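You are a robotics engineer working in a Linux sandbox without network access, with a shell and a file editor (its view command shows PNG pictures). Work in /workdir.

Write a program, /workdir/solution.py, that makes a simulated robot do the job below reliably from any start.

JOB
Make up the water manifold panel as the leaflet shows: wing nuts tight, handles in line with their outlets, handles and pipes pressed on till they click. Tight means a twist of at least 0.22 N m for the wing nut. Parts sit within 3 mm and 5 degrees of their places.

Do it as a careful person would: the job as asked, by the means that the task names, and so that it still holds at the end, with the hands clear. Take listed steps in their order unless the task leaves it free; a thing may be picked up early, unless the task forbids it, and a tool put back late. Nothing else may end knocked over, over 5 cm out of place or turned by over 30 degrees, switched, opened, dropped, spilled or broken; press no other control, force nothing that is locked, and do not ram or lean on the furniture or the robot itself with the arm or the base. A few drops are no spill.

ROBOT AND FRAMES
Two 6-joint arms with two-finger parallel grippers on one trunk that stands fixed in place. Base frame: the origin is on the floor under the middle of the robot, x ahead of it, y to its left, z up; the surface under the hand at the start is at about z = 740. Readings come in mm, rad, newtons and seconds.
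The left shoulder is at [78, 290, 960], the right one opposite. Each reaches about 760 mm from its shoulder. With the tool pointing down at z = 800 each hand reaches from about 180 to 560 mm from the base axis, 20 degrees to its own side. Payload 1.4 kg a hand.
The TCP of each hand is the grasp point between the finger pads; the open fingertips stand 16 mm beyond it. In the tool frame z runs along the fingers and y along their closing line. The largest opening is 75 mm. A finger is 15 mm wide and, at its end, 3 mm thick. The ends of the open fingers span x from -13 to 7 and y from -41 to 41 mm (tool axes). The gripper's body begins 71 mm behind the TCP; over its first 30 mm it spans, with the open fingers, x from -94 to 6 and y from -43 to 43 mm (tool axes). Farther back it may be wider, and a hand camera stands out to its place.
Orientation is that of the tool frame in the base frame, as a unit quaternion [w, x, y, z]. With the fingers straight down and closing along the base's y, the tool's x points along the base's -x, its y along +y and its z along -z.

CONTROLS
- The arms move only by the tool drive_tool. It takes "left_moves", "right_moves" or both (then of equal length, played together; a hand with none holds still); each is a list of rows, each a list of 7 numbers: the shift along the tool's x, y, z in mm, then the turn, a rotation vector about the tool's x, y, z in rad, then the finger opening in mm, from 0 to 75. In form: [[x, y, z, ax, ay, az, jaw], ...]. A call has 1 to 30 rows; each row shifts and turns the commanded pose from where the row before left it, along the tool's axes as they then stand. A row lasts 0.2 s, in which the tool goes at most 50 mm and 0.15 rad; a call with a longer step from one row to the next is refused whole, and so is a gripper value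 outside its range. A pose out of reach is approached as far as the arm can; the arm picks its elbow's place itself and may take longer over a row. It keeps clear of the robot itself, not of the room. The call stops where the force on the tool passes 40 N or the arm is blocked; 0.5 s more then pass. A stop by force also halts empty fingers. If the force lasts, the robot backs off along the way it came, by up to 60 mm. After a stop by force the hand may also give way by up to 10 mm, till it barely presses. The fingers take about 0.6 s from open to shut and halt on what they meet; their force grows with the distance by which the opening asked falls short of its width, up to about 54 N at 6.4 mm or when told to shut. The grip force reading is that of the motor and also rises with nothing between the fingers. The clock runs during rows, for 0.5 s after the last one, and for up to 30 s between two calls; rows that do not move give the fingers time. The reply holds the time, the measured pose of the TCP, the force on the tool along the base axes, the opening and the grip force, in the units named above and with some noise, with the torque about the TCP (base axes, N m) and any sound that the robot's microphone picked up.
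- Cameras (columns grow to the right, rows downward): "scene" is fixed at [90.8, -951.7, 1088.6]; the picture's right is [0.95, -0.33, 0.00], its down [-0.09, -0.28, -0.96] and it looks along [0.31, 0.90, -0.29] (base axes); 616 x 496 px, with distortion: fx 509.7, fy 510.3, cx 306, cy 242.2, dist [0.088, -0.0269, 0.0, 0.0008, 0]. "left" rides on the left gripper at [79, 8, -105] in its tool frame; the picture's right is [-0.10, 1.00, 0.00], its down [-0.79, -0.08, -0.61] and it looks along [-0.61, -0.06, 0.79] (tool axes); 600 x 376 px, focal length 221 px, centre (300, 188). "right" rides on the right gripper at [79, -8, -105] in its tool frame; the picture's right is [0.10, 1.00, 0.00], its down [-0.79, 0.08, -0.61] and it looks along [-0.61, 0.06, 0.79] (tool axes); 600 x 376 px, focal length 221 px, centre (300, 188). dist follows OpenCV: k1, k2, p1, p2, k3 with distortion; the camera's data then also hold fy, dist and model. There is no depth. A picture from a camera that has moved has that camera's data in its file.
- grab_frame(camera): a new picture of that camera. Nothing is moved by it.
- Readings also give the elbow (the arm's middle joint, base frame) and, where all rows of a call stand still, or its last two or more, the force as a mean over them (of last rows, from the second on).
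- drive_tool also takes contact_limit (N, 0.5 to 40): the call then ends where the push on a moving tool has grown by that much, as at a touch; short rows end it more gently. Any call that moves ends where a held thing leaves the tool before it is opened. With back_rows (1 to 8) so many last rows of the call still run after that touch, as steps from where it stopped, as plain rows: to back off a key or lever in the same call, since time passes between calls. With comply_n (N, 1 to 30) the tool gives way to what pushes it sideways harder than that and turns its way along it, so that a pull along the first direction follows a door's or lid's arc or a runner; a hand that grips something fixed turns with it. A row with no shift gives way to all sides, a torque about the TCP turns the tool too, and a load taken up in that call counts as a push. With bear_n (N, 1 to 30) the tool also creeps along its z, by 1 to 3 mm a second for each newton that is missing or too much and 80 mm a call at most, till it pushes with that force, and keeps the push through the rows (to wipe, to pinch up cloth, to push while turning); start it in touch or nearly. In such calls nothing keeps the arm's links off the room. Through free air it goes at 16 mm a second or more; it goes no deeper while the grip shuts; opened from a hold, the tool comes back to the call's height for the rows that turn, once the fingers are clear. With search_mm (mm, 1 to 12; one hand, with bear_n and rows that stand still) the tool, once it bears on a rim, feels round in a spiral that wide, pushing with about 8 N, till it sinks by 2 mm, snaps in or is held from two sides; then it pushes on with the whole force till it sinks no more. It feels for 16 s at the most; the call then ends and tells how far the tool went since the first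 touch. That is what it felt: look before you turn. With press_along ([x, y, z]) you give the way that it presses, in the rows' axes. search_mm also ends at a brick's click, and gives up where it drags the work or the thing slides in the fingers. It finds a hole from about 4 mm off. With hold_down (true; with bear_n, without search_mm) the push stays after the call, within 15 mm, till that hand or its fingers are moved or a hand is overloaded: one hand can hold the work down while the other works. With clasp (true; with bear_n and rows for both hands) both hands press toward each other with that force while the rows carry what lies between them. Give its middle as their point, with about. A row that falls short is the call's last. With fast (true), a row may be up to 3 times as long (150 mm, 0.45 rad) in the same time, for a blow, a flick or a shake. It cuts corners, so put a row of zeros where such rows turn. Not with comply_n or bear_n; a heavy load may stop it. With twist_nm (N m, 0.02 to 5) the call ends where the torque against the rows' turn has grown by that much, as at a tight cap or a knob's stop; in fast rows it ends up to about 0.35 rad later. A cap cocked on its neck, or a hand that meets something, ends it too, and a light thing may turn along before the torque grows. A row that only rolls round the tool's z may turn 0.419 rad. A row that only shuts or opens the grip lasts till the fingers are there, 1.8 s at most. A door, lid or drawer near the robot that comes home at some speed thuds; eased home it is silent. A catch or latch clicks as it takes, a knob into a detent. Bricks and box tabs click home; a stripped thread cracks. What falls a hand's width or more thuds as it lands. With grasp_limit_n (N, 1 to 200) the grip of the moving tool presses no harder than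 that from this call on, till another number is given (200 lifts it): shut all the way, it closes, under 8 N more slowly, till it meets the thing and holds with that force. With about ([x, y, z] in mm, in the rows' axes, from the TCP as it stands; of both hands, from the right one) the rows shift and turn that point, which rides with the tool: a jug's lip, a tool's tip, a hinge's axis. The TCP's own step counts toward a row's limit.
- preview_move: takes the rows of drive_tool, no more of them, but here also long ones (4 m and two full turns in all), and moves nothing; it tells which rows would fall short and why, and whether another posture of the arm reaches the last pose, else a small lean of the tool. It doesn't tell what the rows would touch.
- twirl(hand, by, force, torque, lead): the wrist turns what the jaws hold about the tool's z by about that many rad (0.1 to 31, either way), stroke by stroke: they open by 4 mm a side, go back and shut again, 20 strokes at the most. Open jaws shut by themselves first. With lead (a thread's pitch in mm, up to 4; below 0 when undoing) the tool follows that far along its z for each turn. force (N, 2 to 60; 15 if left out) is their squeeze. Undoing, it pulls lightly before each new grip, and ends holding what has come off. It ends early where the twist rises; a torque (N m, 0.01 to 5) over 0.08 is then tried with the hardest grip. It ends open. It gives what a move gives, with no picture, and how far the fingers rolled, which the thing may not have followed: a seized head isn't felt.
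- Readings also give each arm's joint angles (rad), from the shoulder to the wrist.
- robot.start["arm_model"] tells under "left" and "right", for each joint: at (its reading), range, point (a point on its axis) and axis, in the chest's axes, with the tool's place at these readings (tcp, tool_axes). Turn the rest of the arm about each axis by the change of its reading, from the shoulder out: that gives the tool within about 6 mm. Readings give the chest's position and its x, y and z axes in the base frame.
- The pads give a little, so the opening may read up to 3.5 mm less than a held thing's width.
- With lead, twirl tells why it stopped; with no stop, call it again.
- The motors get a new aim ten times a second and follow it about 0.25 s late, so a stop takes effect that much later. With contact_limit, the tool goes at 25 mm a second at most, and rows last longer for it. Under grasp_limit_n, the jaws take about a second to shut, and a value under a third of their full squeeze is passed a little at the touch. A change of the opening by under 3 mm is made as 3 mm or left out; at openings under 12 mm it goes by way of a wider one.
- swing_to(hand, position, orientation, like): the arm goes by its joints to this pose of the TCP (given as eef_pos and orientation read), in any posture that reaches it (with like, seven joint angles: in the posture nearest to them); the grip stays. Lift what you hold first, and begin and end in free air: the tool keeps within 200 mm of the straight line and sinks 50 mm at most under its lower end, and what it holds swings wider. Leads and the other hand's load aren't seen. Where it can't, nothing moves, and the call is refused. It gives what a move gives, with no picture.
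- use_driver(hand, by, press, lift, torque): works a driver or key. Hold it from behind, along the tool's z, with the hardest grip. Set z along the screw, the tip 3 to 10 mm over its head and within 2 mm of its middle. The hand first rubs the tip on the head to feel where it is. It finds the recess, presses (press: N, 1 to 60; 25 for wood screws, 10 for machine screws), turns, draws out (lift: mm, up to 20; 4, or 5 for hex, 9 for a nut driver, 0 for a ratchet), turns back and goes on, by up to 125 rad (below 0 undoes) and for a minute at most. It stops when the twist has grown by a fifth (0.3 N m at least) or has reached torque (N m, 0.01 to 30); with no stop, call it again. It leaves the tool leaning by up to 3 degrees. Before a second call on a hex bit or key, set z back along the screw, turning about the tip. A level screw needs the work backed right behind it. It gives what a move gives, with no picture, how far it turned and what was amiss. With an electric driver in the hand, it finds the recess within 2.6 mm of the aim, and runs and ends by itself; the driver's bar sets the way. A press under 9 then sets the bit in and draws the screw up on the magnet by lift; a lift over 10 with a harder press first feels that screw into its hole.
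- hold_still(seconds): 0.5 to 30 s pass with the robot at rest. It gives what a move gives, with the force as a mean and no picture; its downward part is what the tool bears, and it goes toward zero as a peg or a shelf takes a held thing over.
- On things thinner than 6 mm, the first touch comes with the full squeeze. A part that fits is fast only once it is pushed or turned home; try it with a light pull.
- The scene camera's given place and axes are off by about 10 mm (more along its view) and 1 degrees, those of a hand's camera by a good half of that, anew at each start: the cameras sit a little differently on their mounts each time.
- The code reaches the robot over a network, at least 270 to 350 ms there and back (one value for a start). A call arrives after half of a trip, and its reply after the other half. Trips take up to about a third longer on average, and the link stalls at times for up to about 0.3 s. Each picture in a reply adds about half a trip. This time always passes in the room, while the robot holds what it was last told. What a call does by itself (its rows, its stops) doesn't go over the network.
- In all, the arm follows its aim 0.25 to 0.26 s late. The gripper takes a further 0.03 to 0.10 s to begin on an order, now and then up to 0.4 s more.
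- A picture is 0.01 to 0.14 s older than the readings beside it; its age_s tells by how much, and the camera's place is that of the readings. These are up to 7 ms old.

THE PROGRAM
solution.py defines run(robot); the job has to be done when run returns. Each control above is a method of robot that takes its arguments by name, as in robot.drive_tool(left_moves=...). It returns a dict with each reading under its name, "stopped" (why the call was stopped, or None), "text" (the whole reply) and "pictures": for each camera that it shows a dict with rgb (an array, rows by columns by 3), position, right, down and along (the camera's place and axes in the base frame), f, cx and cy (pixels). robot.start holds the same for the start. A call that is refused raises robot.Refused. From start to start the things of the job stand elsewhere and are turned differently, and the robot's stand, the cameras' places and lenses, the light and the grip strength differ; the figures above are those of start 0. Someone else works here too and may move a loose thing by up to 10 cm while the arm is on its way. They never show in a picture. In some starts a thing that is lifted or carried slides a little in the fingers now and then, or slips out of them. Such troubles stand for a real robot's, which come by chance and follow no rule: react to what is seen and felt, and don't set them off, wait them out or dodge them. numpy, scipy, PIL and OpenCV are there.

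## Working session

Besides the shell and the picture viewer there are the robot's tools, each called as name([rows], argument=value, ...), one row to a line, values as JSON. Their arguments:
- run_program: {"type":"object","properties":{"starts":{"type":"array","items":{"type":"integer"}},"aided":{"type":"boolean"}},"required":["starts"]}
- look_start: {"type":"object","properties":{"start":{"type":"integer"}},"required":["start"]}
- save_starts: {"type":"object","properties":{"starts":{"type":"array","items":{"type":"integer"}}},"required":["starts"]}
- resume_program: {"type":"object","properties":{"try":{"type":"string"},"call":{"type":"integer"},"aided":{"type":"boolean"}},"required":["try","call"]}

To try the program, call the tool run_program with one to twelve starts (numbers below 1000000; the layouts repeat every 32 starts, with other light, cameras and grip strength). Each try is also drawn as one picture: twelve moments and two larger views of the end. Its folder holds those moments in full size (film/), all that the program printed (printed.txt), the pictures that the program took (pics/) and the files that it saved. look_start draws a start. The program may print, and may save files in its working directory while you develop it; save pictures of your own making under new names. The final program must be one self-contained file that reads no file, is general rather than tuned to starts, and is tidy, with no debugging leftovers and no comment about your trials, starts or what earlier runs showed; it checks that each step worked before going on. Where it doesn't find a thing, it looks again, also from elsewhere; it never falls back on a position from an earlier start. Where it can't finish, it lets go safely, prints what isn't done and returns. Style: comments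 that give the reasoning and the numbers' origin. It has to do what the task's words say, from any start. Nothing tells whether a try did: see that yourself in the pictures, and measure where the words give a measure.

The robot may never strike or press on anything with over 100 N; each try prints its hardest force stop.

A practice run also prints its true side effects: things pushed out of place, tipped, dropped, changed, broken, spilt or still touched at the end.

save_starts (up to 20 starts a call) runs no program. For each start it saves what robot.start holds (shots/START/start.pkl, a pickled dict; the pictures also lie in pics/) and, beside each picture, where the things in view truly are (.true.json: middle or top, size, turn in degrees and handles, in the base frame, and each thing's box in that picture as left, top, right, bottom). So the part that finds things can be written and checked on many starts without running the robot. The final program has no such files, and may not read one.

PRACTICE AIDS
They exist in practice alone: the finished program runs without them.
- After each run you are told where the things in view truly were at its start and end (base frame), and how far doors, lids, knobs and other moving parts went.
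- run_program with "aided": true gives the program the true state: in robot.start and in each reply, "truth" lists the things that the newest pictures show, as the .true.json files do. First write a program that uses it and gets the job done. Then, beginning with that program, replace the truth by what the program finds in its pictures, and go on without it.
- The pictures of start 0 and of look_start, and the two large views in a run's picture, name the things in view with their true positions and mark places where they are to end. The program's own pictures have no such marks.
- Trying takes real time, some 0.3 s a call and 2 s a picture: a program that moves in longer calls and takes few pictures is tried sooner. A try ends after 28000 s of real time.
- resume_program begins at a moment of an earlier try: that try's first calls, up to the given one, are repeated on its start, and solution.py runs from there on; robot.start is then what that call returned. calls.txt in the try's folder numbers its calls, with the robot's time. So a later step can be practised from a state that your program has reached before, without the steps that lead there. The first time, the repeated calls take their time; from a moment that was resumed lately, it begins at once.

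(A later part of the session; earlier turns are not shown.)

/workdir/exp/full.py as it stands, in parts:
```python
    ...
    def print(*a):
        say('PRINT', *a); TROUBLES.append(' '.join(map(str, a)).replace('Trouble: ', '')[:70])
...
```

run_program(starts=[28,5,16,15], aided=true)

```text
start 28: the program ran to its end; ended at 3321 s after 1388 calls; force stops 0; side effects: manifold blue handle3 is still touched; picture: runs/025_start28/film.png
truly, at the start (base frame, mm): manifold panel middle [540.0, -90.0, 796.0], turned -90.0 degrees; hot manifold middle [581.0, -313.0, 779.0], turned 180.0 degrees; clamp bar middle [478.0, -420.0, 760.0], turned 0.0 degrees; cold manifold middle [581.0, 133.0, 779.0], turned 0.0 degrees; clamp bar middle [478.0, 240.0, 760.0], turned 0.0 degrees; wing nut middle [415.0, -445.0, 764.0], turned -90.0 degrees; red valve handle middle [414.0, -334.0, 763.0], turned -67.0 degrees; red pipe stub middle [665.0, -435.0, 799.0], turned -90.0 degrees; red valve handle middle [377.0, -160.0, 763.0], turned -145.0 degrees; red pipe stub middle [605.0, -435.0, 799.0], turned -90.0 degrees; red valve handle middle [364.0, -416.0, 757.0], turned -87.0 degrees; red pipe stub middle [545.0, -435.0, 799.0], turned -90.0 degrees; wing nut middle [403.0, 245.0, 761.0], turned 57.0 degrees; blue valve handle middle [412.0, 90.0, 763.0], turned -90.0 degrees; blue pipe stub middle [665.0, 255.0, 799.0], turned -90.0 degrees; blue valve handle middle [416.0, 128.0, 763.0], turned 106.0 degrees
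truly, at the end (base frame, mm): manifold panel middle [523.0, -269.0, 796.0], turned -90.0 degrees; hot manifold middle [589.0, -263.0, 803.0], turned -90.0 degrees; clamp bar middle [522.0, -361.0, 818.0], turned 89.0 degrees; cold manifold middle [458.0, -263.0, 803.0], turned 89.0 degrees; clamp bar middle [524.0, -178.0, 818.0], turned 90.0 degrees; wing nut middle [522.0, -361.0, 834.0], turned -102.0 degrees; red valve handle middle [590.0, -319.0, 820.0], turned -90.0 degrees; red pipe stub middle [665.0, -435.0, 799.0], turned -90.0 degrees; red valve handle middle [591.0, -219.0, 820.0], turned -85.0 degrees; red pipe stub middle [605.0, -435.0, 799.0], turned -90.0 degrees; red valve handle middle [591.0, -269.0, 820.0], turned -89.0 degrees; red pipe stub middle [545.0, -435.0, 799.0], turned -90.0 degrees; wing nut middle [524.0, -177.0, 834.0], turned 58.0 degrees; blue valve handle middle [456.0, -319.0, 820.0], turned -89.0 degrees; blue pipe stub middle [666.0, 255.0, 799.0], turned -90.0 degrees; blue valve handle middle [457.0, -219.0, 820.0], turned 89.0 degrees
ABORTED
13 troubles: the wing nut does not go onto its seat; the red handle has turned in the fingers too far to be put in place; the blue handle has turned in the fingers too far to be put in place; the blue handle has turned in the fingers too far to be put in place; the blue handle has turned in the fingers too far to be put in place; the blue handle is not right on its seat; the right arm fell short: it touched something; the right arm fell short: it touched something

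start 5: the program ran to its end; ended at 645 s after 249 calls; force stops 0; side effects: none; picture: runs/025_start5/film.png
truly, at the start (base frame, mm): manifold panel middle [509.0, -185.0, 796.0], turned 96.0 degrees; hot manifold middle [534.0, -398.0, 779.0], turned -178.0 degrees; clamp bar middle [484.0, -560.0, 760.0], turned 92.0 degrees; cold manifold middle [522.0, 47.0, 779.0], turned 2.0 degrees; clamp bar middle [416.0, 151.0, 760.0], turned 2.0 degrees; wing nut middle [360.0, -510.0, 761.0], turned -45.0 degrees; red valve handle middle [364.0, -360.0, 763.0], turned -88.0 degrees; red pipe stub middle [622.0, -518.0, 799.0], turned -88.0 degrees; red valve handle middle [417.0, -504.0, 763.0], turned 106.0 degrees; red pipe stub middle [562.0, -520.0, 799.0], turned -88.0 degrees; red valve handle middle [304.0, -365.0, 748.0], turned 104.0 degrees; red pipe stub middle [502.0, -521.0, 799.0], turned -88.0 degrees; wing nut middle [352.0, 175.0, 764.0], turned -88.0 degrees; blue valve handle middle [379.0, 6.0, 763.0], turned 6.0 degrees; blue pipe stub middle [603.0, 172.0, 799.0], turned -88.0 degrees; blue valve handle middle [329.0, -212.0, 763.0], turned 23.0 degrees
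truly, at the end (base frame, mm): manifold panel middle [509.0, -185.0, 796.0], turned 96.0 degrees; hot manifold middle [444.0, -197.0, 803.0], turned 96.0 degrees; clamp bar middle [484.0, -560.0, 760.0], turned 92.0 degrees; cold manifold middle [575.0, -185.0, 803.0], turned -84.0 degrees; clamp bar middle [517.0, -276.0, 818.0], turned -84.0 degrees; wing nut middle [360.0, -510.0, 761.0], turned -45.0 degrees; red valve handle middle [364.0, -360.0, 763.0], turned -88.0 degrees; red pipe stub middle [622.0, -518.0, 799.0], turned -88.0 degrees; red valve handle middle [417.0, -504.0, 763.0], turned 106.0 degrees; red pipe stub middle [562.0, -520.0, 799.0], turned -88.0 degrees; red valve handle middle [304.0, -365.0, 748.0], turned 104.0 degrees; red pipe stub middle [502.0, -521.0, 799.0], turned -88.0 degrees; wing nut middle [352.0, 175.0, 764.0], turned -88.0 degrees; blue valve handle middle [329.0, -212.0, 763.0], turned 23.0 degrees; blue valve handle middle [351.0, 110.0, 763.0], turned -88.0 degrees
10 troubles: I find no way to grip the clamp bar and put it in place; I find no way to grip the clamp bar and put it in place; I find no way to grip the clamp bar and put it in place; I find no way to grip the clamp bar and put it in place; I find no way to grip the clamp bar and put it in place; I find no way to grip the clamp bar and put it in place; I find no way to grip the clamp bar and put it in place; Not done: 3 x red pipe not fitted, 3 x blue pipe not fitted, 3 x red h

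start 16: the program ran to its end; ended at 2125 s after 894 calls; force stops 0; side effects: none; picture: runs/025_start16/film.png
truly, at the start (base frame, mm): manifold panel middle [391.0, -97.0, 796.0], turned -90.0 degrees; hot manifold middle [431.0, -320.0, 779.0], turned 180.0 degrees; clamp bar middle [327.0, -427.0, 760.0], turned 0.0 degrees; cold manifold middle [434.0, 125.0, 779.0], turned 0.0 degrees; clamp bar middle [331.0, 233.0, 760.0], turned 0.0 degrees; wing nut middle [272.0, -420.0, 761.0], turned 14.0 degrees; red valve handle middle [231.0, -253.0, 763.0], turned 165.0 degrees; red pipe stub middle [514.0, -443.0, 799.0], turned -90.0 degrees; red valve handle middle [258.0, -309.0, 763.0], turned -47.0 degrees; red pipe stub middle [454.0, -443.0, 799.0], turned -90.0 degrees; red valve handle middle [261.0, -387.0, 763.0], turned -90.0 degrees; red pipe stub middle [394.0, -442.0, 799.0], turned -90.0 degrees; wing nut middle [268.0, 258.0, 764.0], turned -90.0 degrees; blue valve handle middle [209.0, -40.0, 748.0], turned 141.0 degrees; blue pipe stub middle [518.0, 247.0, 799.0], turned -90.0 degrees; blue valve handle middle [232.0, 100.0, 763.0], turned 155.0 degrees
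truly, at the end (base frame, mm): manifold panel middle [390.0, -97.0, 796.0], turned -90.0 degrees; hot manifold middle [456.0, -90.0, 803.0], turned -91.0 degrees; clamp bar middle [390.0, -189.0, 818.0], turned 89.0 degrees; cold manifold middle [325.0, -91.0, 803.0], turned 89.0 degrees; clamp bar middle [391.0, -4.0, 818.0], turned 90.0 degrees; wing nut middle [391.0, -5.0, 834.0], turned 21.0 degrees; red valve handle middle [458.0, -46.0, 820.0], turned 89.0 degrees; red pipe stub middle [514.0, -443.0, 799.0], turned -90.0 degrees; red valve handle middle [457.0, -96.0, 820.0], turned -91.0 degrees; red pipe stub middle [454.0, -443.0, 799.0], turned -90.0 degrees; red valve handle middle [457.0, -146.0, 820.0], turned -92.0 degrees; red pipe stub middle [394.0, -442.0, 799.0], turned -90.0 degrees; wing nut middle [390.0, -189.0, 834.0], turned 89.0 degrees; blue valve handle middle [324.0, -31.0, 781.0], turned -90.0 degrees; blue pipe stub middle [518.0, 247.0, 799.0], turned -90.0 degrees; blue valve handle middle [323.0, -147.0, 820.0], turned 89.0 degrees
11 troubles: the grip on the blue handle reads 41.6 mm; the blue handle is not where I thought; I find no way to grip the blue handle and put it in place; I find no way to grip the blue handle and put it in place; I find no way to grip the blue handle and put it in place; I find no way to grip the blue handle and put it in place; I find no way to grip the blue handle and put it in place; Not done: 3 x red pipe not fitted, 3 x blue pipe not fitted, 1 x blue

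start 15: the program ran to its end; ended at 4423 s after 1815 calls; force stops 0; side effects: none; picture: runs/025_start15/film.png
truly, at the start (base frame, mm): manifold panel middle [543.0, -153.0, 796.0], turned -92.0 degrees; hot manifold middle [546.0, -370.0, 779.0], turned -178.0 degrees; clamp bar middle [446.0, -480.0, 760.0], turned 2.0 degrees; cold manifold middle [534.0, 76.0, 779.0], turned 2.0 degrees; clamp bar middle [428.0, 180.0, 760.0], turned 2.0 degrees; wing nut middle [373.0, -432.0, 761.0], turned 7.0 degrees; red valve handle middle [526.0, -455.0, 763.0], turned 80.0 degrees; red pipe stub middle [634.0, -490.0, 799.0], turned -88.0 degrees; red valve handle middle [371.0, -372.0, 763.0], turned 71.0 degrees; red pipe stub middle [574.0, -491.0, 799.0], turned -88.0 degrees; red valve handle middle [550.0, -515.0, 763.0], turned 92.0 degrees; red pipe stub middle [514.0, -493.0, 799.0], turned -88.0 degrees; wing nut middle [357.0, 183.0, 761.0], turned -57.0 degrees; blue valve handle middle [352.0, -122.0, 763.0], turned 130.0 degrees; blue pipe stub middle [615.0, 200.0, 799.0], turned -88.0 degrees; blue valve handle middle [387.0, 67.0, 763.0], turned 6.0 degrees
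truly, at the end (base frame, mm): manifold panel middle [548.0, -150.0, 796.0], turned -92.0 degrees; hot manifold middle [615.0, -147.0, 803.0], turned -92.0 degrees; clamp bar middle [545.0, -242.0, 818.0], turned 88.0 degrees; cold manifold middle [483.0, -141.0, 803.0], turned 88.0 degrees; clamp bar middle [553.0, -58.0, 818.0], turned 88.0 degrees; wing nut middle [552.0, -58.0, 834.0], turned 29.0 degrees; red valve handle middle [614.0, -203.0, 820.0], turned -91.0 degrees; red pipe stub middle [634.0, -489.0, 799.0], turned -88.0 degrees; red valve handle middle [616.0, -153.0, 820.0], turned 89.0 degrees; red pipe stub middle [574.0, -491.0, 799.0], turned -88.0 degrees; red pipe stub middle [515.0, -492.0, 799.0], turned -88.0 degrees; wing nut middle [545.0, -242.0, 834.0], turned 98.0 degrees; blue valve handle middle [484.0, -97.0, 820.0], turned 89.0 degrees; blue pipe stub middle [615.0, 201.0, 799.0], turned -88.0 degrees; blue valve handle middle [482.0, -147.0, 820.0], turned -91.0 degrees; blue pipe stub middle [555.0, 199.0, 799.0], turned -88.0 degrees
13 troubles: I do not find the tray; the wing nut does not go onto its seat; the red handle is not where I thought; I find no way to grip the red handle and put it in place; I find no way to grip the red handle and put it in place; I find no way to grip the red handle and put it in place; the red handle is not where I thought; Not done: 3 x red pipe not fitted, 3 x blue pipe not fitted, 1 x red h
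```

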